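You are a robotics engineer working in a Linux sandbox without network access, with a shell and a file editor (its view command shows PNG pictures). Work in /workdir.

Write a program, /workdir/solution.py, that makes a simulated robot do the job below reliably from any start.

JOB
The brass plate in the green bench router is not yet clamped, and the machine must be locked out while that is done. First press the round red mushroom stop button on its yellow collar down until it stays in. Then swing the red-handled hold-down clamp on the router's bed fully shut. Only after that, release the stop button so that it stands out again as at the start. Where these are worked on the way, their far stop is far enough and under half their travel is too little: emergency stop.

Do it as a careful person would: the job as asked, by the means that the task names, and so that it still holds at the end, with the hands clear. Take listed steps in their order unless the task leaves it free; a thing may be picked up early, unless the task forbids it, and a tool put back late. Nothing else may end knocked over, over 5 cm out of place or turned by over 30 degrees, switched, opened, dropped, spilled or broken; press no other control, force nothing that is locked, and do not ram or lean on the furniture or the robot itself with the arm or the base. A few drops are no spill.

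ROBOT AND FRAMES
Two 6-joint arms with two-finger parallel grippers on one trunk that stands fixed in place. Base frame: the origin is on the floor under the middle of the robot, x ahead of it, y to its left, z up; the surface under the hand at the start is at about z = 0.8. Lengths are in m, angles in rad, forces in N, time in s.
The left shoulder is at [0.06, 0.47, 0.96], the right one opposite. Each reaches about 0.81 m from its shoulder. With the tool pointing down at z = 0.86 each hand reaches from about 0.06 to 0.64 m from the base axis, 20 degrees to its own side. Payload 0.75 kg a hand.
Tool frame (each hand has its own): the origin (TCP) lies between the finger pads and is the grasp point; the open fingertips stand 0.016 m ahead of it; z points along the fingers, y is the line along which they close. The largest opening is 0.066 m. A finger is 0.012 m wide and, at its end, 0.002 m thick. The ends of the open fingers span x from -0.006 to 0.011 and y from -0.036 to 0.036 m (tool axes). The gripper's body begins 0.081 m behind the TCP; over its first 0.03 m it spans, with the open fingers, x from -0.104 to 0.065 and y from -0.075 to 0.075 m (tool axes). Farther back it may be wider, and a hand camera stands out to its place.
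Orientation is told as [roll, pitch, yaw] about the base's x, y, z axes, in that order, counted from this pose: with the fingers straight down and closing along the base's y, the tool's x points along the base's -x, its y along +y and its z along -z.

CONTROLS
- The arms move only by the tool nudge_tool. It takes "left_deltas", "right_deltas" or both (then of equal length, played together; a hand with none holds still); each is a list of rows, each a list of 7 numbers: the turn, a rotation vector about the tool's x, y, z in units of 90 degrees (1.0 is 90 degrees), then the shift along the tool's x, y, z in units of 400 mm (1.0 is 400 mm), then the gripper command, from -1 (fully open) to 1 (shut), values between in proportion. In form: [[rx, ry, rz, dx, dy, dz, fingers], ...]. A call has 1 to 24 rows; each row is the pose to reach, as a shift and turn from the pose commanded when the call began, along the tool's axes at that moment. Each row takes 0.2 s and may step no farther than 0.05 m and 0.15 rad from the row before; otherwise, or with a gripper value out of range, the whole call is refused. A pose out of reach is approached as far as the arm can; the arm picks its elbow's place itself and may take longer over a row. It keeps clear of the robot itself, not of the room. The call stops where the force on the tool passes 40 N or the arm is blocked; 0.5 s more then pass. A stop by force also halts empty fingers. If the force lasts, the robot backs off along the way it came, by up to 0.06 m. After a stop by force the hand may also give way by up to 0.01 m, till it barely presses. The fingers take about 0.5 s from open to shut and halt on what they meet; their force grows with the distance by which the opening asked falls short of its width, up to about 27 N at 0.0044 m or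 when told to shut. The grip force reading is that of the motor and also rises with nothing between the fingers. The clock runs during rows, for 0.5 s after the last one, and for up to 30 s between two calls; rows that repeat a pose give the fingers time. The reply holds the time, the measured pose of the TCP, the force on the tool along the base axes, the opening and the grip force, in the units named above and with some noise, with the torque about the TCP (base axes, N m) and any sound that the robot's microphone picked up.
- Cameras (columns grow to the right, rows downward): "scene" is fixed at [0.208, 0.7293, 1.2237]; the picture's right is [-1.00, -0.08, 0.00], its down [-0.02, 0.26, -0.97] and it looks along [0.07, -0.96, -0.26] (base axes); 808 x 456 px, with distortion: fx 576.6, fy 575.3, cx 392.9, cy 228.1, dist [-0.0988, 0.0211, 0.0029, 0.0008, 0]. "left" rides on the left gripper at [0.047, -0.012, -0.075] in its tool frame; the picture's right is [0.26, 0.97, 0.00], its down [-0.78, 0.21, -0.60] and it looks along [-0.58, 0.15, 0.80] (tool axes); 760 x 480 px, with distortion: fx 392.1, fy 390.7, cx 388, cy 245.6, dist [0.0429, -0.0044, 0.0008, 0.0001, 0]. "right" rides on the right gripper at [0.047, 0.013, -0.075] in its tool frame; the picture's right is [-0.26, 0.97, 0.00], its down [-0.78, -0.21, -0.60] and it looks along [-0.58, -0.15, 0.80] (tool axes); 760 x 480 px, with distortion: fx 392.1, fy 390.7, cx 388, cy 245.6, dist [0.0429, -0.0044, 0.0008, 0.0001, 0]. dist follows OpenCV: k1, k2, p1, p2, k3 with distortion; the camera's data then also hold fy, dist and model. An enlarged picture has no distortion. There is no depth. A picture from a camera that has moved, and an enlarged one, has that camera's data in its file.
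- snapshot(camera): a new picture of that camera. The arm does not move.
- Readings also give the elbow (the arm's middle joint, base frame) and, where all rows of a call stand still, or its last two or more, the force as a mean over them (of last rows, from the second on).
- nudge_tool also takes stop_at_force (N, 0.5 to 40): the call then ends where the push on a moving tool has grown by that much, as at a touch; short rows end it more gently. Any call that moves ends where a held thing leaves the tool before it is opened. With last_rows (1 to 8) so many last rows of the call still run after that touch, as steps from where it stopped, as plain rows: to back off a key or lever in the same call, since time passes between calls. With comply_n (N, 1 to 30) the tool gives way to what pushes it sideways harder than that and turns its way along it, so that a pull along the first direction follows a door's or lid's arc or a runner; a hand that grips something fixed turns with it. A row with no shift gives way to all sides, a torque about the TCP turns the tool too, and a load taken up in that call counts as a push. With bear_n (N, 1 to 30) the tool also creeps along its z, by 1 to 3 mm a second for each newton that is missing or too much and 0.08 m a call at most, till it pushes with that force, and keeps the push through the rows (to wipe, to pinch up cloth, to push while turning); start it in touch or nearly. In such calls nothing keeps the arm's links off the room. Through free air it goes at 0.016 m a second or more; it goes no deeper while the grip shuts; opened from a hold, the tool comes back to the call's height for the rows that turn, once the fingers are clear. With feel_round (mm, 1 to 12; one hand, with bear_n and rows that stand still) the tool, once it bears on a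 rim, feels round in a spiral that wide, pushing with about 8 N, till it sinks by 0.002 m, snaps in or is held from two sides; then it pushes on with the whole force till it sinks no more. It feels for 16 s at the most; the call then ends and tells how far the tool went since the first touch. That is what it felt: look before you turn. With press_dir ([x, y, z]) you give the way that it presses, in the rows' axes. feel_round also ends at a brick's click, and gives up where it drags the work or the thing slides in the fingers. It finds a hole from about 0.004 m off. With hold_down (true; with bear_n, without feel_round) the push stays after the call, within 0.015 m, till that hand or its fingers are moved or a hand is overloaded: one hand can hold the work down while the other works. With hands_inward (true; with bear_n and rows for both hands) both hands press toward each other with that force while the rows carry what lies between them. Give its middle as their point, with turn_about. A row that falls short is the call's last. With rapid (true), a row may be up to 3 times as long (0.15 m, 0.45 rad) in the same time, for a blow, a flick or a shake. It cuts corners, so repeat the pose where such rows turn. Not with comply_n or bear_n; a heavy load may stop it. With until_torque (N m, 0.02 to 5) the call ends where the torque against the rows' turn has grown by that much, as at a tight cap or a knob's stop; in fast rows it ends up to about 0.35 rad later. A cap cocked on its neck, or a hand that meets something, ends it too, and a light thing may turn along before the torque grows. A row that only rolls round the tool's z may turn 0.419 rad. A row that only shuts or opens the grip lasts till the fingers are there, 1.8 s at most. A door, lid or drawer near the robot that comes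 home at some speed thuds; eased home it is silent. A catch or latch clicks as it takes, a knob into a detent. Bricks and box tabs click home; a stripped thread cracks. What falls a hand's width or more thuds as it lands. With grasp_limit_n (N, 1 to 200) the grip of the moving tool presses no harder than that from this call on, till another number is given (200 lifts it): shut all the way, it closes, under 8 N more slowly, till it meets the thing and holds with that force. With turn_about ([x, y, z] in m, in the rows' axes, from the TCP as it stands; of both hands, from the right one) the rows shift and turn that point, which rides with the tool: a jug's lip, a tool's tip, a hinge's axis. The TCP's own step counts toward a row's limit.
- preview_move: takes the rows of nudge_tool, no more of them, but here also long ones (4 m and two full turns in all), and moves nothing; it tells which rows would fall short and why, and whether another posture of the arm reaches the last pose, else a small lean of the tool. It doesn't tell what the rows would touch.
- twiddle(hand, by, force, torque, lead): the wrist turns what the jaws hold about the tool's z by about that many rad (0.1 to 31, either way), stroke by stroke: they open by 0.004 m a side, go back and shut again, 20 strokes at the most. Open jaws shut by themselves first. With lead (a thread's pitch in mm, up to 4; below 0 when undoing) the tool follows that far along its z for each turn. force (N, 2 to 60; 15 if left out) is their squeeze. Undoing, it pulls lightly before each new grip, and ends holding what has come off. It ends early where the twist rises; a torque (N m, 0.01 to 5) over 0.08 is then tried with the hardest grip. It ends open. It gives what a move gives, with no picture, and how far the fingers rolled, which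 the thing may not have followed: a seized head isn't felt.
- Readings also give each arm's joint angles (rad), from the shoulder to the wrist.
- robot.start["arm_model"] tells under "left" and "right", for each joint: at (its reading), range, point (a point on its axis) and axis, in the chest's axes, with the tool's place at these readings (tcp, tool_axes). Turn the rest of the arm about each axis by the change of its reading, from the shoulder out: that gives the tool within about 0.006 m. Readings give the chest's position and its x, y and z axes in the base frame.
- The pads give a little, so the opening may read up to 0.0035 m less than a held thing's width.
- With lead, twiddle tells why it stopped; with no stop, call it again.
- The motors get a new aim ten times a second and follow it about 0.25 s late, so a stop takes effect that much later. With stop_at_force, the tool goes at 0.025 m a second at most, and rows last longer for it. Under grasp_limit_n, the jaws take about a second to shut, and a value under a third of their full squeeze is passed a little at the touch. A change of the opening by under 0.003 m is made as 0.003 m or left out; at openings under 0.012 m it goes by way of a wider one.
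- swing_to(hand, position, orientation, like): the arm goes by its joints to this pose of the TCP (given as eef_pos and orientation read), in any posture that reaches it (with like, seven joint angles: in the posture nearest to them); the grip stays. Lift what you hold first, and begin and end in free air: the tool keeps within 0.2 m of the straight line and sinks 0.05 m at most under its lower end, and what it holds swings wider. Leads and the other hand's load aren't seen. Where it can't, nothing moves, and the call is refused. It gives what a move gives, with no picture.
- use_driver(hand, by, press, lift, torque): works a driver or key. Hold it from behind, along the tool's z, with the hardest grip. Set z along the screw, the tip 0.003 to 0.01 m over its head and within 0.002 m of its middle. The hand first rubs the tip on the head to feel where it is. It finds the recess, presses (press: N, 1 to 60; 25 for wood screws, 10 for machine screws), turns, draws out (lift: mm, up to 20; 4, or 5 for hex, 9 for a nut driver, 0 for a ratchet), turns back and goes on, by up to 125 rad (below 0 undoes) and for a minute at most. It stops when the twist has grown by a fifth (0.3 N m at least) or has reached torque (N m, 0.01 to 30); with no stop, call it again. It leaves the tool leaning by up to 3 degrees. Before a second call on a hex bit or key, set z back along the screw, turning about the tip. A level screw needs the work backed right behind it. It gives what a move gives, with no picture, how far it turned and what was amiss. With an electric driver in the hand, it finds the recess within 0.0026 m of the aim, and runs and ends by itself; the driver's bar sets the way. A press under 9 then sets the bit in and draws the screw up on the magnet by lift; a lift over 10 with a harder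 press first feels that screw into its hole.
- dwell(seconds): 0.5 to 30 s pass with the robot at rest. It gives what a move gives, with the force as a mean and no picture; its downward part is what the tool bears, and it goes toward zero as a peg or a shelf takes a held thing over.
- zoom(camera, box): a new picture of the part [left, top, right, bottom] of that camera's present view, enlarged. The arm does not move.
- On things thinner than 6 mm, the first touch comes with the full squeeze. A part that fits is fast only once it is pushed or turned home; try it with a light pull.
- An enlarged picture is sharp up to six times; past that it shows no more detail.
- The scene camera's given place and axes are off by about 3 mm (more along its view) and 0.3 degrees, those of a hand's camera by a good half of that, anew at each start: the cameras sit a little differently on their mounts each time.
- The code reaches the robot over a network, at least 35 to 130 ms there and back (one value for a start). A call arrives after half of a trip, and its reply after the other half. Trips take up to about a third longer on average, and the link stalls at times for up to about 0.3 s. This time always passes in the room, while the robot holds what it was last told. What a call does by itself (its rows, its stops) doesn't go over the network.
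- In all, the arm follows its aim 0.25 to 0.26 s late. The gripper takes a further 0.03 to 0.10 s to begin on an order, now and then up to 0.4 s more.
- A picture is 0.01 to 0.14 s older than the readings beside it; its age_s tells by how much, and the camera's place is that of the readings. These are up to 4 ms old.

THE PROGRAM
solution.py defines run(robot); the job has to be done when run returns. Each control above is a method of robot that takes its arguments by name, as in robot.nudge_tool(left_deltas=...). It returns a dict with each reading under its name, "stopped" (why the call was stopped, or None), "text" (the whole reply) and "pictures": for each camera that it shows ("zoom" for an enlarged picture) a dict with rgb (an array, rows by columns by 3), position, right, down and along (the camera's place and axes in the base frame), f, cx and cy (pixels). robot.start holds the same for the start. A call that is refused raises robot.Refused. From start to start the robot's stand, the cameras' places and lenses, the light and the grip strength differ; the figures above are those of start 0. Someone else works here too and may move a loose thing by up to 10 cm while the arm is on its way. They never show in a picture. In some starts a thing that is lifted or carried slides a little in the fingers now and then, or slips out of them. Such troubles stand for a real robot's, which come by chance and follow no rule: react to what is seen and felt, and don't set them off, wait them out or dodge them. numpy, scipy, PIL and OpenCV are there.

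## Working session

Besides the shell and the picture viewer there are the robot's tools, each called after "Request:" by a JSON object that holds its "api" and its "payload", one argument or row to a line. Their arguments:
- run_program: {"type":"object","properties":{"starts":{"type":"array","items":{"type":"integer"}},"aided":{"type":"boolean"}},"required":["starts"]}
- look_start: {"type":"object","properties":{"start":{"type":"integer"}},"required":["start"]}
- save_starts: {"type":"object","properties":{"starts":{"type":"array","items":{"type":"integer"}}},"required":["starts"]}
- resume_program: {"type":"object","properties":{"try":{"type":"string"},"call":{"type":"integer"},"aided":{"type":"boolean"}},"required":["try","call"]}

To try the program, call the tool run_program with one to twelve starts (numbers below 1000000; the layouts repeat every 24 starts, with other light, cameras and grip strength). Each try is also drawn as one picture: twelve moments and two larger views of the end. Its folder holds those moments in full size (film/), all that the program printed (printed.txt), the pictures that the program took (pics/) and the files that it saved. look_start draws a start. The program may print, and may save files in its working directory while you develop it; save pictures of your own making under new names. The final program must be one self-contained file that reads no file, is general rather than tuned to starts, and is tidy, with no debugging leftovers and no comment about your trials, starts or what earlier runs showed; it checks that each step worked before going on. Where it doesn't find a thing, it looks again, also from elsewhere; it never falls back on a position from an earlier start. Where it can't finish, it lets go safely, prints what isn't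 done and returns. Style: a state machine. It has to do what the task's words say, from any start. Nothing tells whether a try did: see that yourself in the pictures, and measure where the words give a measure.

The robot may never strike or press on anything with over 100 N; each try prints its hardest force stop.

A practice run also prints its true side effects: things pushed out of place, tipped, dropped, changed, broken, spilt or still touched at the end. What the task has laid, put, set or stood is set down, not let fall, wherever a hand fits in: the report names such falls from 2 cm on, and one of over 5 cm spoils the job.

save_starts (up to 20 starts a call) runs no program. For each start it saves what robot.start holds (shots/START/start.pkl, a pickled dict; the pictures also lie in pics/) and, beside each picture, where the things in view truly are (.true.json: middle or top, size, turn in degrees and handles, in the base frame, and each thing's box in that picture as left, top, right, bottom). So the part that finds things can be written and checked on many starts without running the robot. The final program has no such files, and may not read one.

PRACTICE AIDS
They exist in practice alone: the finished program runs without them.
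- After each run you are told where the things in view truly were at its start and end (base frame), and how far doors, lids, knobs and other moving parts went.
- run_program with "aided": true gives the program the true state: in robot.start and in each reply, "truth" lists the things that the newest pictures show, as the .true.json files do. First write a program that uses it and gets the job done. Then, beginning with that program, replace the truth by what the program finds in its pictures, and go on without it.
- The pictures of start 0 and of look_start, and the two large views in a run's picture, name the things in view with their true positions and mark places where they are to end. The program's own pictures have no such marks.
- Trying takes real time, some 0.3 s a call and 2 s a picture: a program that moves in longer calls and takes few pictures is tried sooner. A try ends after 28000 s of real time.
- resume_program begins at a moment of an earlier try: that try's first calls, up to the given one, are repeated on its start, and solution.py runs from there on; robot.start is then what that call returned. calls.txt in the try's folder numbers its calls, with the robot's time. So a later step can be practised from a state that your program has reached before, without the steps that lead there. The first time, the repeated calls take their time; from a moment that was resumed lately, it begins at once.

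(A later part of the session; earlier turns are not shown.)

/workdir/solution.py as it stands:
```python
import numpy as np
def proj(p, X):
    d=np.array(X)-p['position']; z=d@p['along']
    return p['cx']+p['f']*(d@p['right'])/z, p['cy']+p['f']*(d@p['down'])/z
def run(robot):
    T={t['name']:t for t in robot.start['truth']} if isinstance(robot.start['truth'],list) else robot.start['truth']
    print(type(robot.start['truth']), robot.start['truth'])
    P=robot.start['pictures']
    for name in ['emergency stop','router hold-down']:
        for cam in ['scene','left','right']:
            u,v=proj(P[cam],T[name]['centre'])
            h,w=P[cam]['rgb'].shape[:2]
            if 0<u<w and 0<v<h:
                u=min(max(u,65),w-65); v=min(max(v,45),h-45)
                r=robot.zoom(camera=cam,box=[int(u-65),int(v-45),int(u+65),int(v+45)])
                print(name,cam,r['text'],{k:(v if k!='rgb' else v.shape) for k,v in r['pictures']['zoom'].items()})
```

Request:
{"api": "run_program", "payload": {
  "starts": [4,2],
  "aided": true
}}

```text
start 4: the program ran to its end; ended at 0 s after 3 calls; force stops 0; side effects: none; picture: runs/003_start4/film.png
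truly, at the start (base frame, m): emergency stop middle [0.289, -0.221, 0.873], slid to 0.0 (shut 0.0, open 0.006); router hold-down middle [0.42, 0.042, 0.9], turned to 63.0 degrees (shut 0.0, open 63.0); router motor lead middle [0.502, -0.199, 1.079]; router head middle [0.491, -0.16, 1.005], slid to 0.0 (shut 0.0, open 0.038); router head handwheel middle [0.528, -0.16, 1.086], turned to 0.0 degrees (shut 0.0, open 360.0); router chuck middle [0.48, -0.16, 0.949], turned to 0.0 degrees (shut 0.0, open 360.0); router power switch middle [0.279, 0.1, 0.86], turned to -0.0 degrees (shut 0.0, open 24.0); router collet nut middle [0.48, -0.16, 0.932], turned 90.0 degrees; router carriage middle [0.546, -0.16, 1.013], slid to 0.11 (shut -0.12, open 0.12); router engraving point middle [0.48, -0.16, 0.919], turned 90.0 degrees; hold-down pad middle [0.42, -0.008, 0.903], slid to -0.0 (shut 0.0, open 0.002); router start key middle [0.265, -0.196, 0.857], slid to -0.0 (shut 0.0, open 0.002); hold-down link middle [0.42, 0.021, 0.888], turned to -99.8 degrees (shut 0.0, open -100.0); router carriage handwheel middle [0.555, -0.154, 1.0], turned to 9900.0 degrees (shut 0.0, open 360.0); hold-down arm middle [0.42, 0.0, 0.887], turned to 80.3 degrees (shut 0.0, open 81.0); router spindle key middle [0.265, -0.166, 0.857], slid to -0.0 (shut 0.0, open 0.002)
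truly, at the end (base frame, m): emergency stop middle [0.289, -0.221, 0.873], slid to 0.0 (shut 0.0, open 0.006); router hold-down middle [0.42, 0.042, 0.9], turned to 63.0 degrees (shut 0.0, open 63.0); router motor lead middle [0.502, -0.199, 1.079]; router head middle [0.491, -0.16, 1.005], slid to 0.0 (shut 0.0, open 0.038); router head handwheel middle [0.528, -0.16, 1.086], turned to 0.0 degrees (shut 0.0, open 360.0); router chuck middle [0.48, -0.16, 0.949], turned to 0.0 degrees (shut 0.0, open 360.0); router power switch middle [0.279, 0.1, 0.86], turned to -0.0 degrees (shut 0.0, open 24.0); router collet nut middle [0.48, -0.16, 0.932], turned 90.0 degrees; router carriage middle [0.546, -0.16, 1.013], slid to 0.11 (shut -0.12, open 0.12); router engraving point middle [0.48, -0.16, 0.919], turned 90.0 degrees; hold-down pad middle [0.42, -0.008, 0.903], slid to -0.0 (shut 0.0, open 0.002); router start key middle [0.265, -0.196, 0.857], slid to -0.0 (shut 0.0, open 0.002); hold-down link middle [0.42, 0.021, 0.888], turned to -99.8 degrees (shut 0.0, open -100.0); router carriage handwheel middle [0.555, -0.154, 1.0], turned to 9900.0 degrees (shut 0.0, open 360.0); hold-down arm middle [0.42, 0.0, 0.887], turned to 80.3 degrees (shut 0.0, open 81.0); router spindle key middle [0.265, -0.166, 0.857], slid to -0.0 (shut 0.0, open 0.002)
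truly, parts that move: emergency stop slides from 0 (shut) to 6 (open) mm: 0 at the start, 0 to 0 on the way, 0 at the end; router hold-down turns from 0 (shut) to 63 (open) degrees: 63 at the start, 63 to 63 on the way, 63 at the end; router head slides from 0 (shut) to 38 (open) mm: 0 at the start, 0 to 0 on the way, 0 at the end; router head handwheel turns from 0 (shut) to 360 (open) degrees: 0 at the start, 0 to 0 on the way, 0 at the end; router chuck turns from 0 (shut) to 360 (open) degrees: 0 at the start, 0 to 0 on the way, 0 at the end; router power switch turns from 0 (shut) to 24 (open) degrees: -0 at the start, -0 to -0 on the way, -0 at the end; router carriage slides from -120 (shut) to 120 (open) mm: 110 at the start, 110 to 110 on the way, 110 at the end; hold-down pad slides from 0 (shut) to 2 (open) mm: -0 at the start, -0 to -0 on the way, -0 at the end
let nut', 'centre': [0.48, -0.16, 0.932], 'size': [0.019, 0.019, 0.012], 'yaw': 90.0, 'tilt': 180, 'foot_top_z': [0.925, 0.938]}, {'name': 'router carriage', 'centre': [0.546, -0.16, 1.013], 'moves': 'slides', 'axis': [0.0, -1.0, 0.0], 'now': 0.11, 'shut_open': [-0.12, 0.12]}, {'name': 'router engraving point', 'centre': [0.48, -0.16, 0.919], 'size': [0.003, 0.003, 0.038], 'yaw': 90.0, 'tilt': 180, 'foot_top_z': [0.9, 0.938]}, {'name': 'hold-down pad', 'centre': [0.42, -0.008, 0.903], 'moves': 'slides', 'axis': [0.0, 0.99, 0.17], 'now': -0.0, 'shut_open': [0.0, 0.002]}, {'name': 'router start key', 'centre': [0.265, -0.196, 0.857], 'handles': [[0.265, -0.196, 0.859]], 'moves': 'slides', 'axis': [0.0, 0.0, -1.0], 'now': -0.0, 'shut_open': [0.0, 0.002]}, {'name': 'hold-down link', 'centre': [0.42, 0.021, 0.888], 'moves': 'turns', 'axis': [-1.0, 0.0, 0.0], 'pivot': [0.42, 0.033, 0.893], 'now': -99.8, 'shut_open':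 [0.0, -100.0]}, {'name': 'router carriage handwheel', 'centre': [0.555, -0.154, 1.0], 'handles': [[0.555, -0.257, 1.0]], 'moves': 'turns', 'axis': [0.0, -1.0, 0.0], 'pivot': [0.555, -0.241, 1.0], 'now': 9900.0, 'shut_open': [0.0, 360.0]}, {'name': 'hold-down arm', 'centre': [0.42, 0.0, 0.887], 'moves': 'turns', 'axis': [-1.0, 0.0, 0.0], 'pivot': [0.42, 0.002, 0.874], 'now': 80.3, 'shut_open': [0.0, 81.0]}, {'name': 'router spindle key', 'centre': [0.265, -0.166, 0.857], 'handles': [[0.265, -0.166, 0.859]], 'moves': 'slides', 'axis': [0.0, 0.0, -1.0], 'now': -0.0, 'shut_open': [0.0, 0.002]}]
emergency stop scene 4.90 times; it has an f, cx and cy of its own {'position': array([-0.3321, -0.4484,  1.3094]), 'right': array([ 0.5318, -0.8469,  0.    ]), 'down': array([-0.2888, -0.1813, -0.9401]), 'along': array([ 0.7961,  0.4999, -0.341 ]), 'f': 2827.6, 'cx': -113.6, 'cy': -487.1, 'age_s': 0.014, 'rgb': (455, 808, 3)}
router hold-down scene 5.03 times; it has an f, cx and cy of its own {'position': array([-0.3321, -0.4484,  1.3094]), 'right': array([ 0.5318, -0.8469,  0.    ]), 'down': array([-0.2888, -0.1813, -0.9401]), 'along': array([ 0.7961,  0.4999, -0.341 ]), 'f': 2902.5, 'cx': 454.1, 'cy': -4.6, 'age_s': 0.04, 'rgb': (455, 808, 3)}
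router hold-down left 5.31 times; it has an f, cx and cy of its own {'position': array([0.2326, 0.0688, 1.175 ]), 'right': array([-0.254 ,  0.9671,  0.0115]), 'down': array([0.7792, 0.1975, 0.5948]), 'along': array([ 0.573 ,  0.1601, -0.8038]), 'f': 2080.6, 'cx': 870.4, 'cy': 391.5, 'age_s': 0.016, 'rgb': (479, 760, 3)}

start 2: the program ran to its end; ended at 1 s after 5 calls; force stops 0; side effects: none; picture: runs/003_start2/film.png
truly, at the start (base frame, m): emergency stop middle [0.289, -0.171, 0.873], slid to 0.0 (shut 0.0, open 0.006); router hold-down middle [0.42, 0.092, 0.9], turned to 63.0 degrees (shut 0.0, open 63.0); router motor lead middle [0.502, -0.15, 1.079]; router spindle key middle [0.265, -0.116, 0.857], slid to -0.0 (shut 0.0, open 0.002); router probe key middle [0.265, -0.086, 0.857], slid to -0.0 (shut 0.0, open 0.002); router head middle [0.491, -0.11, 1.005], slid to 0.0 (shut 0.0, open 0.038); router power switch middle [0.279, 0.15, 0.86], turned to -0.0 degrees (shut 0.0, open 24.0); router start key middle [0.265, -0.146, 0.857], slid to -0.0 (shut 0.0, open 0.002); router home key middle [0.265, -0.056, 0.857], slid to -0.0 (shut 0.0, open 0.002); hold-down pad middle [0.42, 0.042, 0.903], slid to -0.0 (shut 0.0, open 0.002); router head handwheel middle [0.528, -0.11, 1.086], turned to 0.0 degrees (shut 0.0, open 360.0); router chuck middle [0.48, -0.11, 0.949], turned to 0.0 degrees (shut 0.0, open 360.0); hold-down link middle [0.42, 0.071, 0.888], turned to -99.8 degrees (shut 0.0, open -100.0); hold-down arm middle [0.42, 0.05, 0.887], turned to 80.3 degrees (shut 0.0, open 81.0); router collet nut middle [0.48, -0.11, 0.932], turned 90.0 degrees; router engraving point middle [0.48, -0.11, 0.919], turned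 90.0 degrees
truly, at the end (base frame, m): emergency stop middle [0.289, -0.171, 0.873], slid to 0.0 (shut 0.0, open 0.006); router hold-down middle [0.42, 0.092, 0.9], turned to 63.0 degrees (shut 0.0, open 63.0); router motor lead middle [0.502, -0.15, 1.079]; router spindle key middle [0.265, -0.116, 0.857], slid to -0.0 (shut 0.0, open 0.002); router probe key middle [0.265, -0.086, 0.857], slid to -0.0 (shut 0.0, open 0.002); router head middle [0.491, -0.11, 1.005], slid to 0.0 (shut 0.0, open 0.038); router power switch middle [0.279, 0.15, 0.86], turned to -0.0 degrees (shut 0.0, open 24.0); router start key middle [0.265, -0.146, 0.857], slid to -0.0 (shut 0.0, open 0.002); router home key middle [0.265, -0.056, 0.857], slid to -0.0 (shut 0.0, open 0.002); hold-down pad middle [0.42, 0.042, 0.903], slid to -0.0 (shut 0.0, open 0.002); router head handwheel middle [0.528, -0.11, 1.086], turned to 0.0 degrees (shut 0.0, open 360.0); router chuck middle [0.48, -0.11, 0.949], turned to 0.0 degrees (shut 0.0, open 360.0); hold-down link middle [0.42, 0.071, 0.888], turned to -99.8 degrees (shut 0.0, open -100.0); hold-down arm middle [0.42, 0.05, 0.887], turned to 80.3 degrees (shut 0.0, open 81.0); router collet nut middle [0.48, -0.11, 0.932], turned 90.0 degrees; router engraving point middle [0.48, -0.11, 0.919], turned 90.0 degrees
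truly, parts that move: emergency stop slides from 0 (shut) to 6 (open) mm: 0 at the start, 0 to 0 on the way, 0 at the end; router hold-down turns from 0 (shut) to 63 (open) degrees: 63 at the start, 63 to 63 on the way, 63 at the end; router spindle key slides from 0 (shut) to 2 (open) mm: -0 at the start, -0 to -0 on the way, -0 at the end; router probe key slides from 0 (shut) to 2 (open) mm: -0 at the start, -0 to -0 on the way, -0 at the end; router head slides from 0 (shut) to 38 (open) mm: 0 at the start, 0 to 0 on the way, 0 at the end; router power switch turns from 0 (shut) to 24 (open) degrees: -0 at the start, -0 to -0 on the way, -0 at the end; router start key slides from 0 (shut) to 2 (open) mm: -0 at the start, -0 to -0 on the way, -0 at the end; router home key slides from 0 (shut) to 2 (open) mm: -0 at the start, -0 to -0 on the way, -0 at the end
], 'now': 0.0, 'shut_open': [0.0, 360.0]}, {'name': 'router chuck', 'centre': [0.48, -0.11, 0.949], 'moves': 'turns', 'axis': [0.0, 0.0, -1.0], 'pivot': [0.48, -0.11, 1.003], 'now': 0.0, 'shut_open': [0.0, 360.0]}, {'name': 'hold-down link', 'centre': [0.42, 0.071, 0.888], 'moves': 'turns', 'axis': [-1.0, 0.0, 0.0], 'pivot': [0.42, 0.083, 0.893], 'now': -99.8, 'shut_open': [0.0, -100.0]}, {'name': 'hold-down arm', 'centre': [0.42, 0.05, 0.887], 'moves': 'turns', 'axis': [-1.0, 0.0, 0.0], 'pivot': [0.42, 0.052, 0.874], 'now': 80.3, 'shut_open': [0.0, 81.0]}, {'name': 'router collet nut', 'centre': [0.48, -0.11, 0.932], 'size': [0.019, 0.019, 0.012], 'yaw': 90.0, 'tilt': 180, 'foot_top_z': [0.925, 0.938]}, {'name': 'router engraving point', 'centre': [0.48, -0.11, 0.919], 'size': [0.003, 0.003, 0.038], 'yaw': 90.0, 'tilt': 180, 'foot_top_z': [0.9, 0.938]}]
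emergency stop scene 4.96 times; it has an f, cx and cy of its own {'position': array([0.671 , 0.5351, 1.1744]), 'right': array([-0.7788,  0.6273,  0.    ]), 'down': array([ 0.1278,  0.1587, -0.979 ]), 'along': array([-0.6141, -0.7625, -0.2038]), 'f': 2747.4, 'cx': 890.2, 'cy': -218.3, 'age_s': 0.126, 'rgb': (455, 808, 3)}
emergency stop right 5.37 times; it has an f, cx and cy of its own {'position': array([ 0.2202, -0.1   ,  1.1746]), 'right': array([ 0.2544,  0.967 , -0.0123]), 'down': array([ 0.7782, -0.1971,  0.5963]), 'along': array([ 0.5742, -0.1612, -0.8027]), 'f': 2105.2, 'cx': 721.2, 'cy': 1044.1, 'age_s': 0.113, 'rgb': (479, 760, 3)}
router hold-down scene 4.85 times; it has an f, cx and cy of its own {'position': array([0.671 , 0.5351, 1.1744]), 'right': array([-0.7788,  0.6273,  0.    ]), 'down': array([ 0.1278,  0.1587, -0.979 ]), 'along': array([-0.6141, -0.7625, -0.2038]), 'f': 2687.6, 'cx': 818.7, 'cy': -599.5, 'age_s': 0.113, 'rgb': (455, 808, 3)}
router hold-down left 5.31 times; it has an f, cx and cy of its own {'position': array([0.2217, 0.1003, 1.1766]), 'right': array([-0.254 ,  0.9671,  0.007 ]), 'down': array([0.7794, 0.2004, 0.5936]), 'along': array([ 0.5727,  0.1562, -0.8048]), 'f': 2080.6, 'cx': 754.8, 'cy': 311.9, 'age_s': 0.111, 'rgb': (479, 760, 3)}
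router hold-down right 5.39 times; it has an f, cx and cy of its own {'position': array([ 0.2203, -0.1001,  1.1745]), 'right': array([ 0.2547,  0.9669, -0.0133]), 'down': array([ 0.7775, -0.1965,  0.5974]), 'along': array([ 0.575 , -0.1624, -0.8018]), 'f': 2113.0, 'cx': -1230.9, 'cy': 556.6, 'age_s': 0.121, 'rgb': (479, 760, 3)}
```

```bash
cd /workdir; ls runs/003_start4 runs/003_start4/pics runs/003_start2/pics; cat runs/003_start4/calls.txt; python3 -c "
from PIL import Image
import glob
fs=sorted(glob.glob('runs/003_start4/pics/*zoom*.png'))+sorted(glob.glob('runs/003_start2/pics/*zoom*.png'))[:3]
M=Image.new('RGB',(808*2,480*3))
for i,f in enumerate(fs): M.paste(Image.open(f),(i%2*808,i//2*480))
M.save('/tmp/m.png')
"
```

```text
runs/003_start2/pics:
000_left.json
000_left.png
000_right.json
000_right.png
000_scene.json
000_scene.png
001_zoom.json
001_zoom.png
002_zoom.json
002_zoom.png
003_zoom.json
003_zoom.png
004_zoom.json
004_zoom.png
005_zoom.json
005_zoom.png

runs/003_start4:
calls.txt
film
film.png
pics
printed.txt
solution.py

runs/003_start4/pics:
000_left.json
000_left.png
000_right.json
000_right.png
000_scene.json
000_scene.png
001_zoom.json
001_zoom.png
002_zoom.json
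002_zoom.png
003_zoom.json
003_zoom.png
1 0.1 s zoom
2 0.1 s zoom
3 0.2 s zoom
```

View /tmp/m.png

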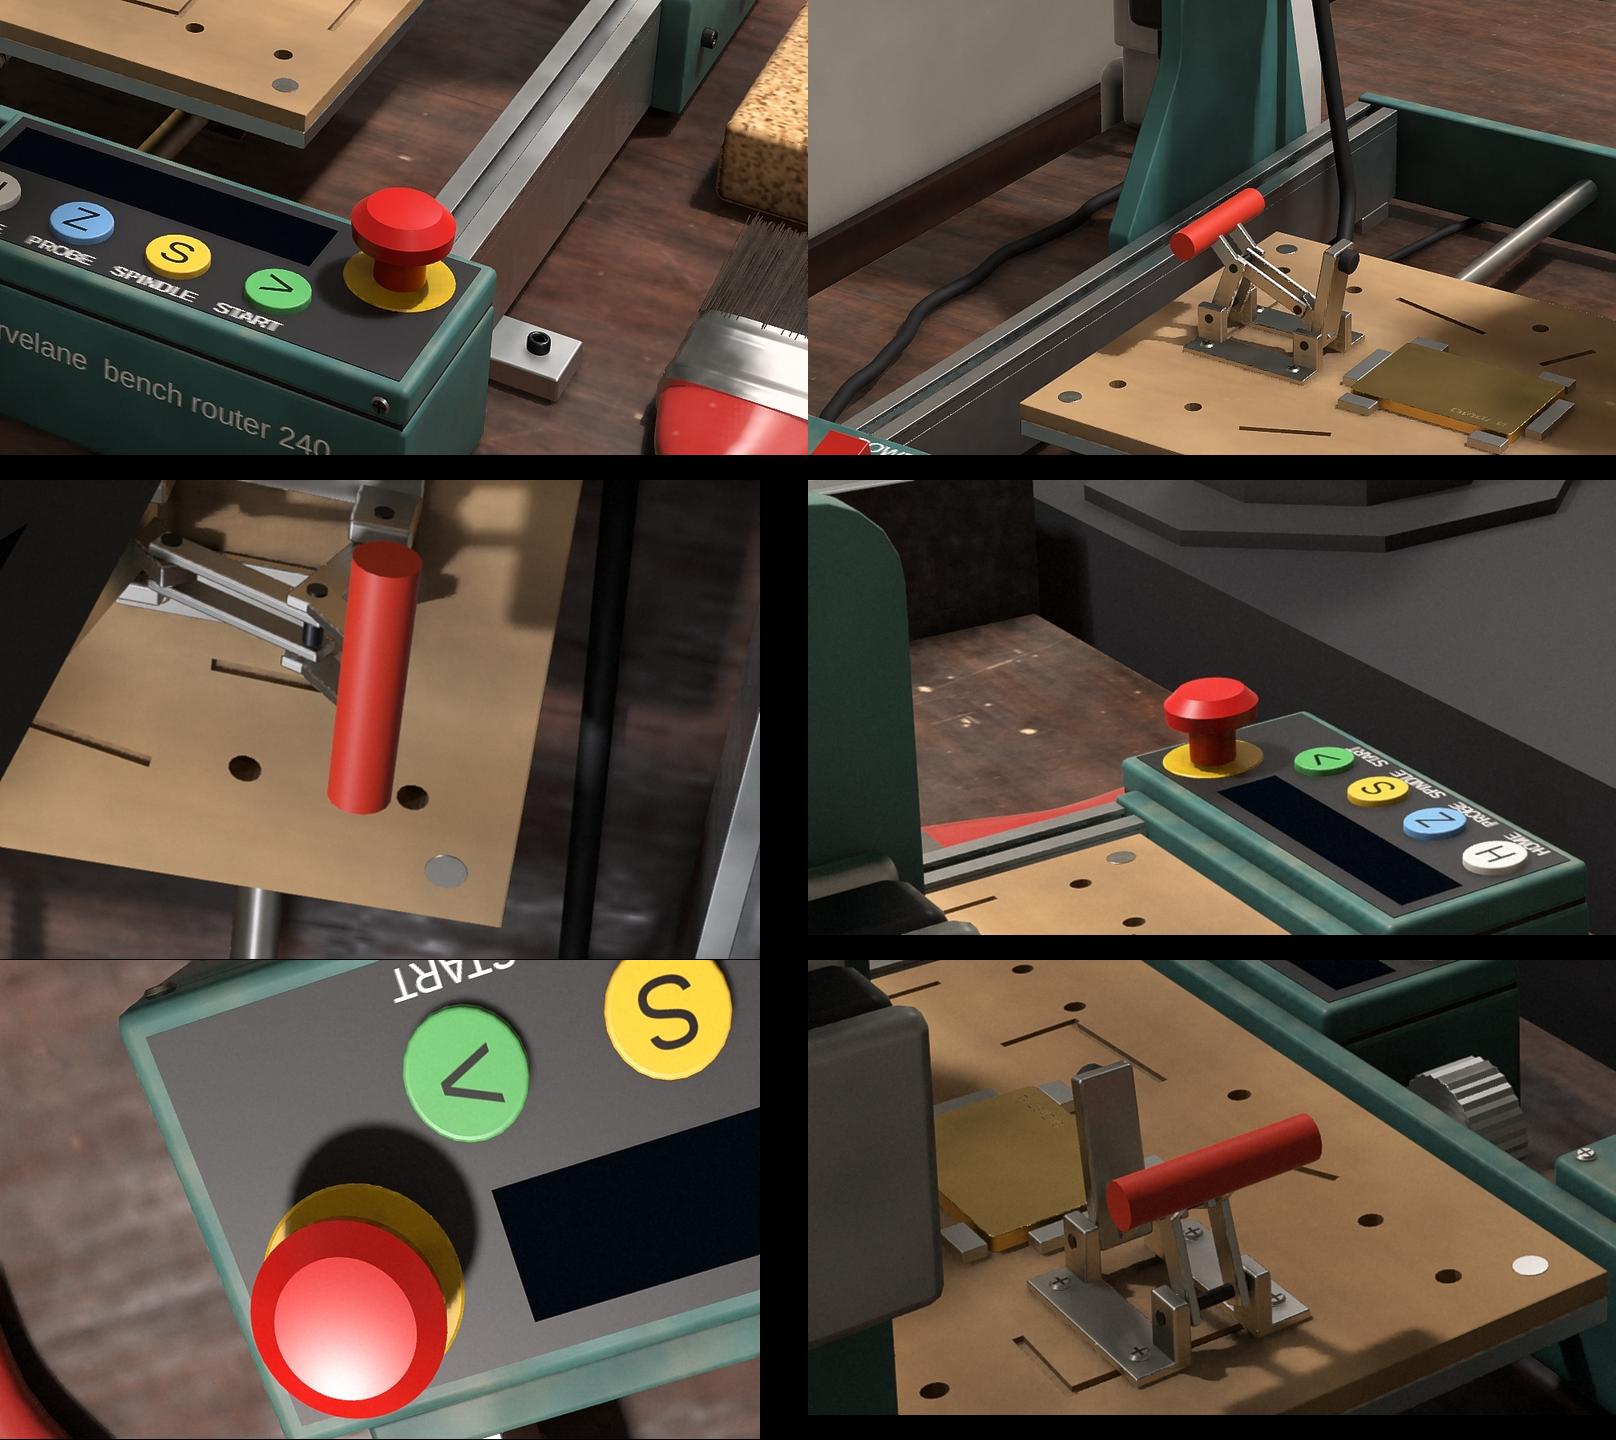

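```bash
cd /workdir; cat > dev_util.py <<'EOF'
import json,pickle,numpy as np,cv2
from PIL import Image
def load(path):
    p=json.load(open(path.replace('.png','.json')))
    for k in ['position','right','down','along','dist']:
        if k in p: p[k]=np.array(p[k],float)
    p['rgb']=np.array(Image.open(path).convert('RGB'))
    return p
def proj(p,X):
    d=np.array(X,float)-p['position']; z=d@p['along']; x=d@p['right']/z; y=d@p['down']/z
    if 'dist' in p:
        k1,k2,p1,p2,k3=p['dist']; r2=x*x+y*y; k=1+k1*r2+k2*r2*r2+k3*r2**3
        x,y=x*k+2*p1*x*y+p2*(r2+2*x*x), y*k+p1*(r2+2*y*y)+2*p2*x*y
    return np.array([p['cx']+p['f']*x,p['cy']+p.get('fy',p['f'])*y])
def montage(fs,out,cols=2,scale=1.0):
    ims=[Image.open(f).convert('RGB') if isinstance(f,str) else Image.fromarray(f) for f in fs]
    w=int(max(i.size[0] for i in ims)*scale);h=int(max(i.size[1] for i in ims)*scale)
    M=Image.new('RGB',(w*cols,h*((len(ims)+cols-1)//cols)))
    for i,im in enumerate(ims): M.paste(im.resize((int(im.size[0]*scale),int(im.size[1]*scale)),Image.LANCZOS),(i%cols*w,i//cols*h))
    M.save(out)
EOF
python3 -c "
from dev_util import *
np.set_printoptions(precision=1,suppress=True)
for s in range(24):
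    out=[]
    for c in ['scene','left','right']:
        p=load(f'shots/{s}/pics/000_{c}.png')
        for t in json.load(open(f'shots/{s}/pics/000_{c}.true.json'))['things']:
            if t['name'] in('emergency stop','router power switch','router start key') and 'box' in t:
                b=t['box']
                if b[1]<2: continue
                out.append(f\"{c[0]}:{t['name'][-6:]} {np.array([(b[0]+b[2])/2,(b[1]+b[3])/2])-proj(p,t['centre'])}\")
    print(s,' '.join(o for o in out if o[0]!='s'))
"
```

```text
0 r:y stop [ 18.1 -23.9]
1 l:switch [-0.2 14.2] r:y stop [ 17.5 -20.9]
2 l:switch [28.4 23.2] r:y stop [-5.7 21.9] r:rt key [-8. 25.]
3 l:switch [ 5.8 22.6] r:y stop [  3.1 -16.6]
4 l:switch [ -4.  -20.2]
5 l:switch [ 22.4 -15.9] r:y stop [-8.4  5.2] r:rt key [-8.6  5.4]
6 l:switch [-10.8  15.5] r:y stop [11.1 16.8] r:rt key [12.6 20.9]
7 l:switch [-0.8 -3.6] r:y stop [17.5 13.1]
8 l:switch [25.4 10.8] r:y stop [-11.7  -1.4] r:rt key [-8.5 -0.7]
9 l:switch [-8.4  7.1] r:y stop [17.2  0. ] r:rt key [17.4  1.3]
10 l:switch [-14.9  16.3]
11 l:switch [  1.7 -19.7]
12 l:switch [ 0. -1.] r:y stop [-22.3  12.3] r:rt key [-25.7  12.8]
13 r:y stop [ 2.4 21. ]
14 l:switch [  6.1 -15.5] r:y stop [9.6 3.6] r:rt key [13.   6.7]
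15 r:y stop [ 9.7 21.1] r:rt key [ 9.1 23.5]
16 l:switch [-10.9  16.5]
17 l:switch [11.8  5.2] r:y stop [-16.9   7.6] r:rt key [-19.2   7.2]
18 l:switch [ 1.9 18.9]
19 l:switch [5.9 3.8] r:y stop [ 7.9 13.6] r:rt key [10.2 18.6]
20 r:y stop [-11.2   6.2]
21 l:switch [ 1.  -9.9]
22 l:switch [ -4.7 -20. ] r:y stop [-17.   -1.1]
23 l:switch [-16.4 -27.6]
```

```bash
cd /workdir; cat > lib0.py <<'EOF'
import numpy as np, cv2
from scipy.spatial.transform import Rotation as Rot
np.set_printoptions(precision=4,suppress=True,linewidth=200)
R0=np.diag([-1.,1.,-1.])
def rpy(r,p,y): return Rot.from_euler('xyz',[r,p,y]).as_matrix()@R0
class Arm:
    def __init__(s,robot,hand,grip=-1):
        s.robot=robot;s.hand=hand;s.grip=grip;s.last=robot.start
    @property
    def p(s): return np.array(s.last[s.hand+'_eef_pos'])
    @property
    def R(s): return rpy(*s.last[s.hand+'_orientation'])
    @property
    def F(s): return np.array(s.last[s.hand+'_ft_force'])
    def rows(s,dp,dR=None,step=0.04,hold=0):
        R=s.R; d=R.T@np.array(dp,float); w=np.zeros(3) if dR is None else R.T@dR
        n=int(max(1,np.ceil(np.linalg.norm(d)/step),np.ceil(np.linalg.norm(w)/0.13)))
        rows=[[*(w*k/n/(np.pi/2)),*(d*k/n/0.4),s.grip] for k in range(1,n+1)]
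        return [[float(v) for v in r] for r in rows+[rows[-1]]*hold]
    def by(s,dp,dR=None,step=0.04,hold=0,tag='',**kw):
        s.last=s.robot.nudge_tool(**{s.hand+'_deltas':s.rows(dp,dR,step,hold)},**kw)
        s.log(tag); return s.last
    def to(s,p,R=None,**kw):
        return s.by(np.array(p)-s.p,None if R is None else Rot.from_matrix(R@s.R.T).as_rotvec(),**kw)
    def log(s,tag):
        r=s.last;h=s.hand
        T={t['name']:t for t in r.get('truth',[])}
        extra=[l for l in r['text'].split('\n') if not l.startswith(('left_','right_','chest','time_s'))]
        print(f"{tag:10s} t={r['time_s']} p={s.p} o={r[h+'_orientation']} F={r[h+'_ft_force']} w={r[h+'_grip_width']} g={r[h+'_grasp_force']} stop={r['stopped']} {extra}",
          {k[-6:]:T[k]['now'] for k in ['emergency stop','router hold-down','hold-down pad'] if k in T})
def truth(r): return {t['name']:t for t in r['truth']}
EOF
cat > exp.py <<'EOF'
def run(robot):
    T=truth(robot.start); E=np.array(T['emergency stop']['handles'][0])
    a=Arm(robot,'right')
    a.to(E+[0,0,0.12],R0,tag='above')
    print(a.last['text'], a.last['pictures'].keys())
    a.to(E+[0,0,0.06],R0,tag='above2')
    a.grip=1
    a.to(E+[0,0,0.03],R0,tag='near',hold=3)
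    a.to(E+[0,0,0.03],R0,tag='near')
    for i in range(2):
        for k in range(8):
            a.by([0,0,-0.004],tag='down')
        a.to(E+[0,0,0.035],R0,tag='up')
EOF
cat lib0.py exp.py > solution.py
```

```text
(no output)
```

Request:
{"api": "run_program", "payload": {
  "starts": [2],
  "aided": true
}}

```text
start 2: the program ran to its end; ended at 19 s after 22 calls; force stops 1, the hardest at 48 N; side effects: none; picture: runs/004_start2/film.png
truly, at the start (base frame, m): emergency stop middle [0.289, -0.171, 0.873], slid to 0.0 (shut 0.0, open 0.006); router hold-down middle [0.42, 0.092, 0.9], turned to 63.0 degrees (shut 0.0, open 63.0); router motor lead middle [0.502, -0.15, 1.079]; router spindle key middle [0.265, -0.116, 0.857], slid to -0.0 (shut 0.0, open 0.002); router probe key middle [0.265, -0.086, 0.857], slid to -0.0 (shut 0.0, open 0.002); router head middle [0.491, -0.11, 1.005], slid to 0.0 (shut 0.0, open 0.038); router power switch middle [0.279, 0.15, 0.86], turned to -0.0 degrees (shut 0.0, open 24.0); router start key middle [0.265, -0.146, 0.857], slid to -0.0 (shut 0.0, open 0.002); router home key middle [0.265, -0.056, 0.857], slid to -0.0 (shut 0.0, open 0.002); hold-down pad middle [0.42, 0.042, 0.903], slid to -0.0 (shut 0.0, open 0.002); router head handwheel middle [0.528, -0.11, 1.086], turned to 0.0 degrees (shut 0.0, open 360.0); router chuck middle [0.48, -0.11, 0.949], turned to 0.0 degrees (shut 0.0, open 360.0); hold-down link middle [0.42, 0.071, 0.888], turned to -99.8 degrees (shut 0.0, open -100.0); hold-down arm middle [0.42, 0.05, 0.887], turned to 80.3 degrees (shut 0.0, open 81.0); router collet nut middle [0.48, -0.11, 0.932], turned 90.0 degrees; router engraving point middle [0.48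, -0.11, 0.919], turned 90.0 degrees
truly, at the end (base frame, m): emergency stop middle [0.289, -0.171, 0.867], slid to 0.006 (shut 0.0, open 0.006); router hold-down middle [0.42, 0.092, 0.9], turned to 63.0 degrees (shut 0.0, open 63.0); router start key middle [0.265, -0.146, 0.857], slid to -0.0 (shut 0.0, open 0.002); router spindle key middle [0.265, -0.116, 0.857], slid to -0.0 (shut 0.0, open 0.002); router probe key middle [0.265, -0.086, 0.857], slid to -0.0 (shut 0.0, open 0.002); router home key middle [0.265, -0.056, 0.857], slid to -0.0 (shut 0.0, open 0.002); chip brush middle [0.328, -0.255, 0.808], turned 0.0 degrees; router collet nut middle [0.48, -0.11, 0.932], turned 90.0 degrees; router bed handwheel middle [0.389, 0.0, 0.832], turned to 5400.0 degrees (shut 0.0, open 360.0); router chuck middle [0.48, -0.11, 0.949], turned to 0.0 degrees (shut 0.0, open 360.0); brass blank middle [0.42, 0.0, 0.866], turned -90.0 degrees; router bed middle [0.42, 0.0, 0.853], slid to 0.06 (shut -0.06, open 0.06); router head middle [0.491, -0.11, 1.005], slid to 0.0 (shut 0.0, open 0.038); router power switch middle [0.279, 0.15, 0.86], turned to -0.0 degrees (shut 0.0, open 24.0); hold-down pad middle [0.42, 0.042, 0.903], slid to -0.0 (shut 0.0, open 0.002); sanding block middle [0.514, -0.243, 0.815], turned 0.0 degrees
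truly, parts that move: emergency stop slides from 0 (shut) to 6 (open) mm: 0 at the start, 0 to 6 on the way, 6 at the end; router hold-down turns from 0 (shut) to 63 (open) degrees: 63 at the start, 63 to 63 on the way, 63 at the end; router spindle key slides from 0 (shut) to 2 (open) mm: -0 at the start, -0 to -0 on the way, -0 at the end; router probe key slides from 0 (shut) to 2 (open) mm: -0 at the start, -0 to -0 on the way, -0 at the end; router head slides from 0 (shut) to 38 (open) mm: 0 at the start, 0 to 0 on the way, 0 at the end; router power switch turns from 0 (shut) to 24 (open) degrees: -0 at the start, -0 to -0 on the way, -0 at the end; router start key slides from 0 (shut) to 2 (open) mm: -0 at the start, -0 to -0 on the way, -0 at the end; router home key slides from 0 (shut) to 2 (open) mm: -0 at the start, -0 to -0 on the way, -0 at the end
.2868 -0.1721  0.8912] o=[-0.016, 0.018, -0.002] F=[-2.6, -2.6, 4.4] w=0.0 g=24.4 stop=None ["right joints allow a turn about the tool's z of: [2.094, -3.84]"] {'y stop': 0.006, 'd-down': 63.0, 'wn pad': -0.0}
down       t=13.5 p=[ 0.2879 -0.1711  0.8885] o=[-0.014, 0.016, -0.002] F=[-0.7, -1.1, 6.1] w=0.0 g=23.5 stop=None ["right joints allow a turn about the tool's z of: [2.094, -3.84]"] {'y stop': 0.006, 'd-down': 63.0, 'wn pad': -0.0}
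down       t=14.3 p=[ 0.2884 -0.1703  0.8872] o=[-0.013, 0.014, -0.002] F=[2.0, 3.1, 14.2] w=0.0 g=24.1 stop=None ["right joints allow a turn about the tool's z of: [2.094, -3.84]"] {'y stop': 0.006, 'd-down': 63.0, 'wn pad': -0.0}
down       t=15.2 p=[ 0.2885 -0.1703  0.8871] o=[-0.009, 0.012, -0.003] F=[0.0, 0.8, 22.9] w=0.0 g=24.3 stop=None ["right joints allow a turn about the tool's z of: [2.094, -3.84]"] {'y stop': 0.006, 'd-down': 63.0, 'wn pad': -0.0}
down       t=16.0 p=[ 0.2885 -0.1703  0.8871] o=[-0.005, 0.011, -0.003] F=[-2.0, -1.9, 29.5] w=0.0 g=24.5 stop=None ["right joints allow a turn about the tool's z of: [2.094, -3.84]"] {'y stop': 0.006, 'd-down': 63.0, 'wn pad': -0.0}
down       t=16.8 p=[ 0.2886 -0.1704  0.887 ] o=[0.0, 0.005, -0.004] F=[-1.8, -3.1, 37.1] w=0.0 g=24.0 stop=None ["right joints allow a turn about the tool's z of: [2.094, -3.84]"] {'y stop': 0.006, 'd-down': 63.0, 'wn pad': -0.0}
down       t=17.8 p=[ 0.2882 -0.1692  0.8875] o=[0.007, 0.002, -0.002] F=[-2.3, -1.2, 0.7] w=0.0 g=0.0 stop=stopped in row 1 (right hand): the force on the tool passed its limit at 48 N (the readings are from after the stop); the commanded pose is now the measured one ["right joints allow a turn about the tool's z of: [2.094, -3.84]", 'stops so far: 1, the hardest at 48 N', 'stopped in row 1 (right hand): the force on the tool passed its limit at 48 N (the readings are from after the stop); the commanded pose is now the measured one'] {'y stop': 0.006, 'd-down': 63.0, 'wn pad': -0.0}
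down       t=18.6 p=[ 0.2887 -0.1687  0.8875] o=[0.009, 0.0, -0.002] F=[0.1, 3.2, 5.3] w=0.0 g=0.1 stop=None ["right joints allow a turn about the tool's z of: [2.094, -3.84]", 'stops so far: 1, the hardest at 48 N'] {'y stop': 0.006, 'd-down': 63.0, 'wn pad': -0.0}
up         t=19.4 p=[ 0.286  -0.1742  0.8947] o=[-0.03, 0.021, 0.002] F=[-1.3, 0.8, -8.6] w=0.0 g=0.1 stop=None ["right joints allow a turn about the tool's z of: [2.094, -3.84]", 'stops so far: 1, the hardest at 48 N'] {'y stop': 0.006, 'd-down': 63.0, 'wn pad': -0.0}
```

```bash
cd /workdir; sed 's/\["right joints allow[^]]*\]"//' runs/004_start2/printed.txt | cut -c1-230 | head -42; ls runs/004_start2/pics | head -20
```

```text
above      t=1.4 p=[ 0.289  -0.1687  0.9888] o=[-0.021, 0.016, 0.0] F=[9.3, 13.4, 2.6] w=0.0659 g=0.2 stop=None ] {'y stop': 0.0, 'd-down': 63.0}
time_s: 1.4
left_eef_pos: [0.2671, 0.1132, 1.1011]
left_orientation: [0.007, 0.005, -0.002]
left_ft_force: [-2.7, 4.5, -3.6]
left_ft_torque: [-0.23, -0.24, 0.03]
left_grip_width: 0.0659
left_grasp_force: 0.1
left_joint angles: [1.044, 0.209, 0.0, 1.161, 0.002, 1.78, 1.04]
left_elbow: [0.1209, 0.3659, 1.2411]
right_eef_pos: [0.289, -0.1687, 0.9888]
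right_orientation: [-0.021, 0.016, 0.0]
right_ft_force: [9.3, 13.4, 2.6]
right_ft_torque: [-0.34, 0.14, 0.01]
right_grip_width: 0.0659
right_grasp_force: 0.2
right_joint angles: [0.92, 0.105, 0.0, 1.681, 0.002, 1.384, 0.918]
right_elbow: [0.1151, -0.3979, 1.2519]
right joints allow a turn about the tool's z of: [2.094, -3.84]
chest position: [-0.0003, 0.0001, 0.9601]
chest axes: [[1.0, 0.0, 0.0], [0.0, 1.0, 0.0], [0.0, 0.0, 1.0]] dict_keys([])
above2     t=2.4 p=[ 0.2899 -0.171   0.9472] o=[0.033, -0.019, 0.0] F=[2.4, 2.5, 5.8] w=0.0659 g=0.0 stop=None ] {'y stop': 0.0, 'd-down': 63.0}
near       t=4.0 p=[ 0.2896 -0.1717  0.9045] o=[0.002, -0.005, -0.002] F=[2.2, 2.0, 6.8] w=0.0 g=24.0 stop=None ] {'y stop': 0.0, 'd-down': 63.0, 'wn pad': -0.0}
near       t=4.8 p=[ 0.2892 -0.1716  0.9031] o=[0.0, -0.002, -0.002] F=[-3.1, -5.1, 0.5] w=0.0 g=24.5 stop=None ] {'y stop': 0.0, 'd-down': 63.0, 'wn pad': -0.0}
down       t=5.5 p=[ 0.2888 -0.171   0.9016] o=[-0.002, 0.0, 0.0] F=[0.8, 0.7, 5.9] w=0.0 g=23.9 stop=None ] {'y stop': 0.0, 'd-down': 63.0, 'wn pad': -0.0}
down       t=6.3 p=[ 0.289  -0.1709  0.8975] o=[-0.002, -0.002, 0.0] F=[1.4, 2.1, 7.0] w=0.0 g=24.1 stop=None ] {'y stop': 0.0, 'd-down': 63.0, 'wn pad': -0.0}
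down       t=7.1 p=[ 0.2895 -0.1704  0.894 ] o=[-0.002, -0.002, 0.0] F=[1.7, 1.3, 7.7] w=0.0 g=24.2 stop=None ] {'y stop': 0.0, 'd-down': 63.0, 'wn pad': -0.0}
down       t=7.9 p=[ 0.2893 -0.1706  0.8927] o=[0.0, -0.003, 0.0] F=[0.2, -0.8, 11.8] w=0.0 g=24.1 stop=None ] {'y stop': 0.0004, 'd-down': 63.0, 'wn pad': -0.0}
down       t=8.7 p=[ 0.2897 -0.1704  0.8872] o=[-0.002, -0.002, 0.0] F=[1.4, 1.6, 10.9] w=0.0 g=24.5 stop=None , 'heard: click'] {'y stop': 0.006, 'd-down': 63.0, 'wn pad': -0.0}
down       t=9.5 p=[ 0.2898 -0.1704  0.887 ] o=[0.002, -0.005, 0.0] F=[2.2, 1.5, 19.8] w=0.0 g=24.1 stop=None ] {'y stop': 0.006, 'd-down': 63.0, 'wn pad': -0.0}
down       t=10.3 p=[ 0.2898 -0.1704  0.887 ] o=[0.005, -0.009, 0.0] F=[-0.3, -1.2, 27.4] w=0.0 g=23.9 stop=None ] {'y stop': 0.006, 'd-down': 63.0, 'wn pad': -0.0}
down       t=11.1 p=[ 0.2899 -0.1704  0.887 ] o=[0.009, -0.011, -0.002] F=[-1.9, -4.4, 35.5] w=0.0 g=24.3 stop=None ] {'y stop': 0.006, 'd-down': 63.0, 'wn pad': -0.0}
up         t=11.9 p=[ 0.2862 -0.1727  0.8915] o=[-0.018, 0.02, -0.002] F=[-8.4, -9.2, -2.2] w=0.0 g=24.6 stop=None ] {'y stop': 0.006, 'd-down': 63.0, 'wn pad': -0.0}
down       t=12.7 p=[ 0.2868 -0.1721  0.8912] o=[-0.016, 0.018, -0.002] F=[-2.6, -2.6, 4.4] w=0.0 g=24.4 stop=None ] {'y stop': 0.006, 'd-down': 63.0, 'wn pad': -0.0}
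down       t=13.5 p=[ 0.2879 -0.1711  0.8885] o=[-0.014, 0.016, -0.002] F=[-0.7, -1.1, 6.1] w=0.0 g=23.5 stop=None ] {'y stop': 0.006, 'd-down': 63.0, 'wn pad': -0.0}
down       t=14.3 p=[ 0.2884 -0.1703  0.8872] o=[-0.013, 0.014, -0.002] F=[2.0, 3.1, 14.2] w=0.0 g=24.1 stop=None ] {'y stop': 0.006, 'd-down': 63.0, 'wn pad': -0.0}
down       t=15.2 p=[ 0.2885 -0.1703  0.8871] o=[-0.009, 0.012, -0.003] F=[0.0, 0.8, 22.9] w=0.0 g=24.3 stop=None ] {'y stop': 0.006, 'd-down': 63.0, 'wn pad': -0.0}
down       t=16.0 p=[ 0.2885 -0.1703  0.8871] o=[-0.005, 0.011, -0.003] F=[-2.0, -1.9, 29.5] w=0.0 g=24.5 stop=None ] {'y stop': 0.006, 'd-down': 63.0, 'wn pad': -0.0}
down       t=16.8 p=[ 0.2886 -0.1704  0.887 ] o=[0.0, 0.005, -0.004] F=[-1.8, -3.1, 37.1] w=0.0 g=24.0 stop=None ] {'y stop': 0.006, 'd-down': 63.0, 'wn pad': -0.0}
down       t=17.8 p=[ 0.2882 -0.1692  0.8875] o=[0.007, 0.002, -0.002] F=[-2.3, -1.2, 0.7] w=0.0 g=0.0 stop=stopped in row 1 (right hand): the force on the tool passed its limit at 48 N (the readings are from after the stop); the 
down       t=18.6 p=[ 0.2887 -0.1687  0.8875] o=[0.009, 0.0, -0.002] F=[0.1, 3.2, 5.3] w=0.0 g=0.1 stop=None , 'stops so far: 1, the hardest at 48 N'] {'y stop': 0.006, 'd-down': 63.0, 'wn pad': -0.0}
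up         t=19.4 p=[ 0.286  -0.1742  0.8947] o=[-0.03, 0.021, 0.002] F=[-1.3, 0.8, -8.6] w=0.0 g=0.1 stop=None , 'stops so far: 1, the hardest at 48 N'] {'y stop': 0.006, 'd-down': 63.0, 'wn pad': -0.0}
000_left.json
000_left.png
000_right.json
000_right.png
000_scene.json
000_scene.png
```

```bash
cd /workdir; cat > lib0.py <<'EOF'
import numpy as np, cv2
from scipy.spatial.transform import Rotation as Rot
np.set_printoptions(precision=4,suppress=True,linewidth=200)
R0=np.diag([-1.,1.,-1.])
def rpy(r,p,y): return Rot.from_euler('xyz',[r,p,y]).as_matrix()@R0
class Arm:
    def __init__(s,robot,hand,grip=-1):
        s.robot=robot;s.hand=hand;s.grip=grip;s.last=robot.start
        s.cp=s.p;s.cR=s.R
    @property
    def p(s): return np.array(s.last[s.hand+'_eef_pos'])
    @property
    def R(s): return rpy(*s.last[s.hand+'_orientation'])
    @property
    def F(s): return np.array(s.last[s.hand+'_ft_force'])
    def to(s,p,R=None,step=0.04,hold=0,tag='',**kw):
        R=s.cR if R is None else R
        d=s.cR.T@(np.array(p,float)-s.cp); w=Rot.from_matrix(s.cR.T@R).as_rotvec()
        n=int(max(1,np.ceil(np.linalg.norm(d)/step),np.ceil(np.linalg.norm(w)/0.13)))
        rows=[[*(w*k/n/(np.pi/2)),*(d*k/n/0.4),s.grip] for k in range(1,n+1)]
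        rows=[[float(v) for v in r] for r in rows+[rows[-1]]*hold]
        s.last=s.robot.nudge_tool(**{s.hand+'_deltas':rows},**kw)
        s.cp,s.cR=np.array(p,float),R
        if s.last['stopped']: s.cp,s.cR=s.p,s.R
        s.log(tag); return s.last
    def by(s,d,**kw): return s.to(s.cp+np.array(d),**kw)
    def log(s,tag):
        r=s.last;h=s.hand
        T={t['name']:t for t in r.get('truth',[])}
        extra=[l for l in r['text'].split('\n') if not l.startswith(('left','right','chest','time_s','stops so'))]
        print(f"{tag:6s} t={r['time_s']} p={s.p} lag={np.round((s.cp-s.p)*1e3,1)} o={r[h+'_orientation']} F={r[h+'_ft_force']} w={r[h+'_grip_width']} g={r[h+'_grasp_force']} {extra or ''}",
          [T[k]['now'] if k in T else None for k in ['emergency stop','router hold-down','hold-down pad']])
def truth(r): return {t['name']:t for t in r['truth']}
def proj(p, X):
    d=np.array(X)-p['position']; z=d@p['along']
    return p['cx']+p['f']*(d@p['right'])/z, p['cy']+p['f']*(d@p['down'])/z
def peek(robot,X):
    u,v=proj(robot.start['pictures']['scene'],X)
    u=min(max(u,70),808-70); v=min(max(v-10,40),456-40)
    return robot.zoom(camera='scene',box=[int(u-70),int(v-40),int(u+70),int(v+40)])
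EOF
cat > exp.py <<'EOF'
def run(robot):
    T=truth(robot.start); E=np.array(T['emergency stop']['handles'][0]); H=np.array(T['router hold-down']['handles'][0]); Pv=np.array(T['router hold-down']['pivot'])
    a=Arm(robot,'right'); b=Arm(robot,'left')
    a.to(E+[0,0,0.06],R0,tag='above',hold=2)
    robot.snapshot(camera='right')
    a.grip=1
    a.to(E+[0,0,0.03],R0,tag='near',hold=3)
    robot.snapshot(camera='right')
    a.by([0,0,-0.03],step=0.005,stop_at_force=18,tag='press')
    peek(robot,E)
    a.to(E+[0,0,0.05],R0,tag='up')
    a.grip=-0.5
    a.to(E+[0,0,0.05],R0,tag='up',hold=3)
    robot.snapshot(camera='right')
    # clamp
    b.to(H+[0,0.02,0.06],R0,tag='above',hold=2)
    robot.snapshot(camera='left')
    b.grip=1
    b.to(H+[0,0.02,0.008],R0,tag='side',hold=3)
    robot.snapshot(camera='left');peek(robot,H)
    for k in range(11):
        b.by([0,-0.004,0],tag='push')
        if k in (5,10): peek(robot,H)
        if abs(b.F[1])>25: break
    robot.snapshot(camera='left')
    b.by([0,0.01,0.06],tag='up')
    robot.snapshot(camera='left');peek(robot,H)
    a.to(E+[0,0,0.004],R0,tag='around',hold=1,step=0.02)
    robot.snapshot(camera='right')
    a.grip=1
    a.by([0,0,0],tag='grip',hold=3)
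    peek(robot,E)
    for k in range(7):
        a.by([0,0,0.003],tag='pull')
    a.grip=-0.5
    a.by([0,0,0],tag='open',hold=3)
    a.by([0,0,0.06],tag='up')
EOF
cat lib0.py exp.py > solution.py
```

```text
(no output)
```

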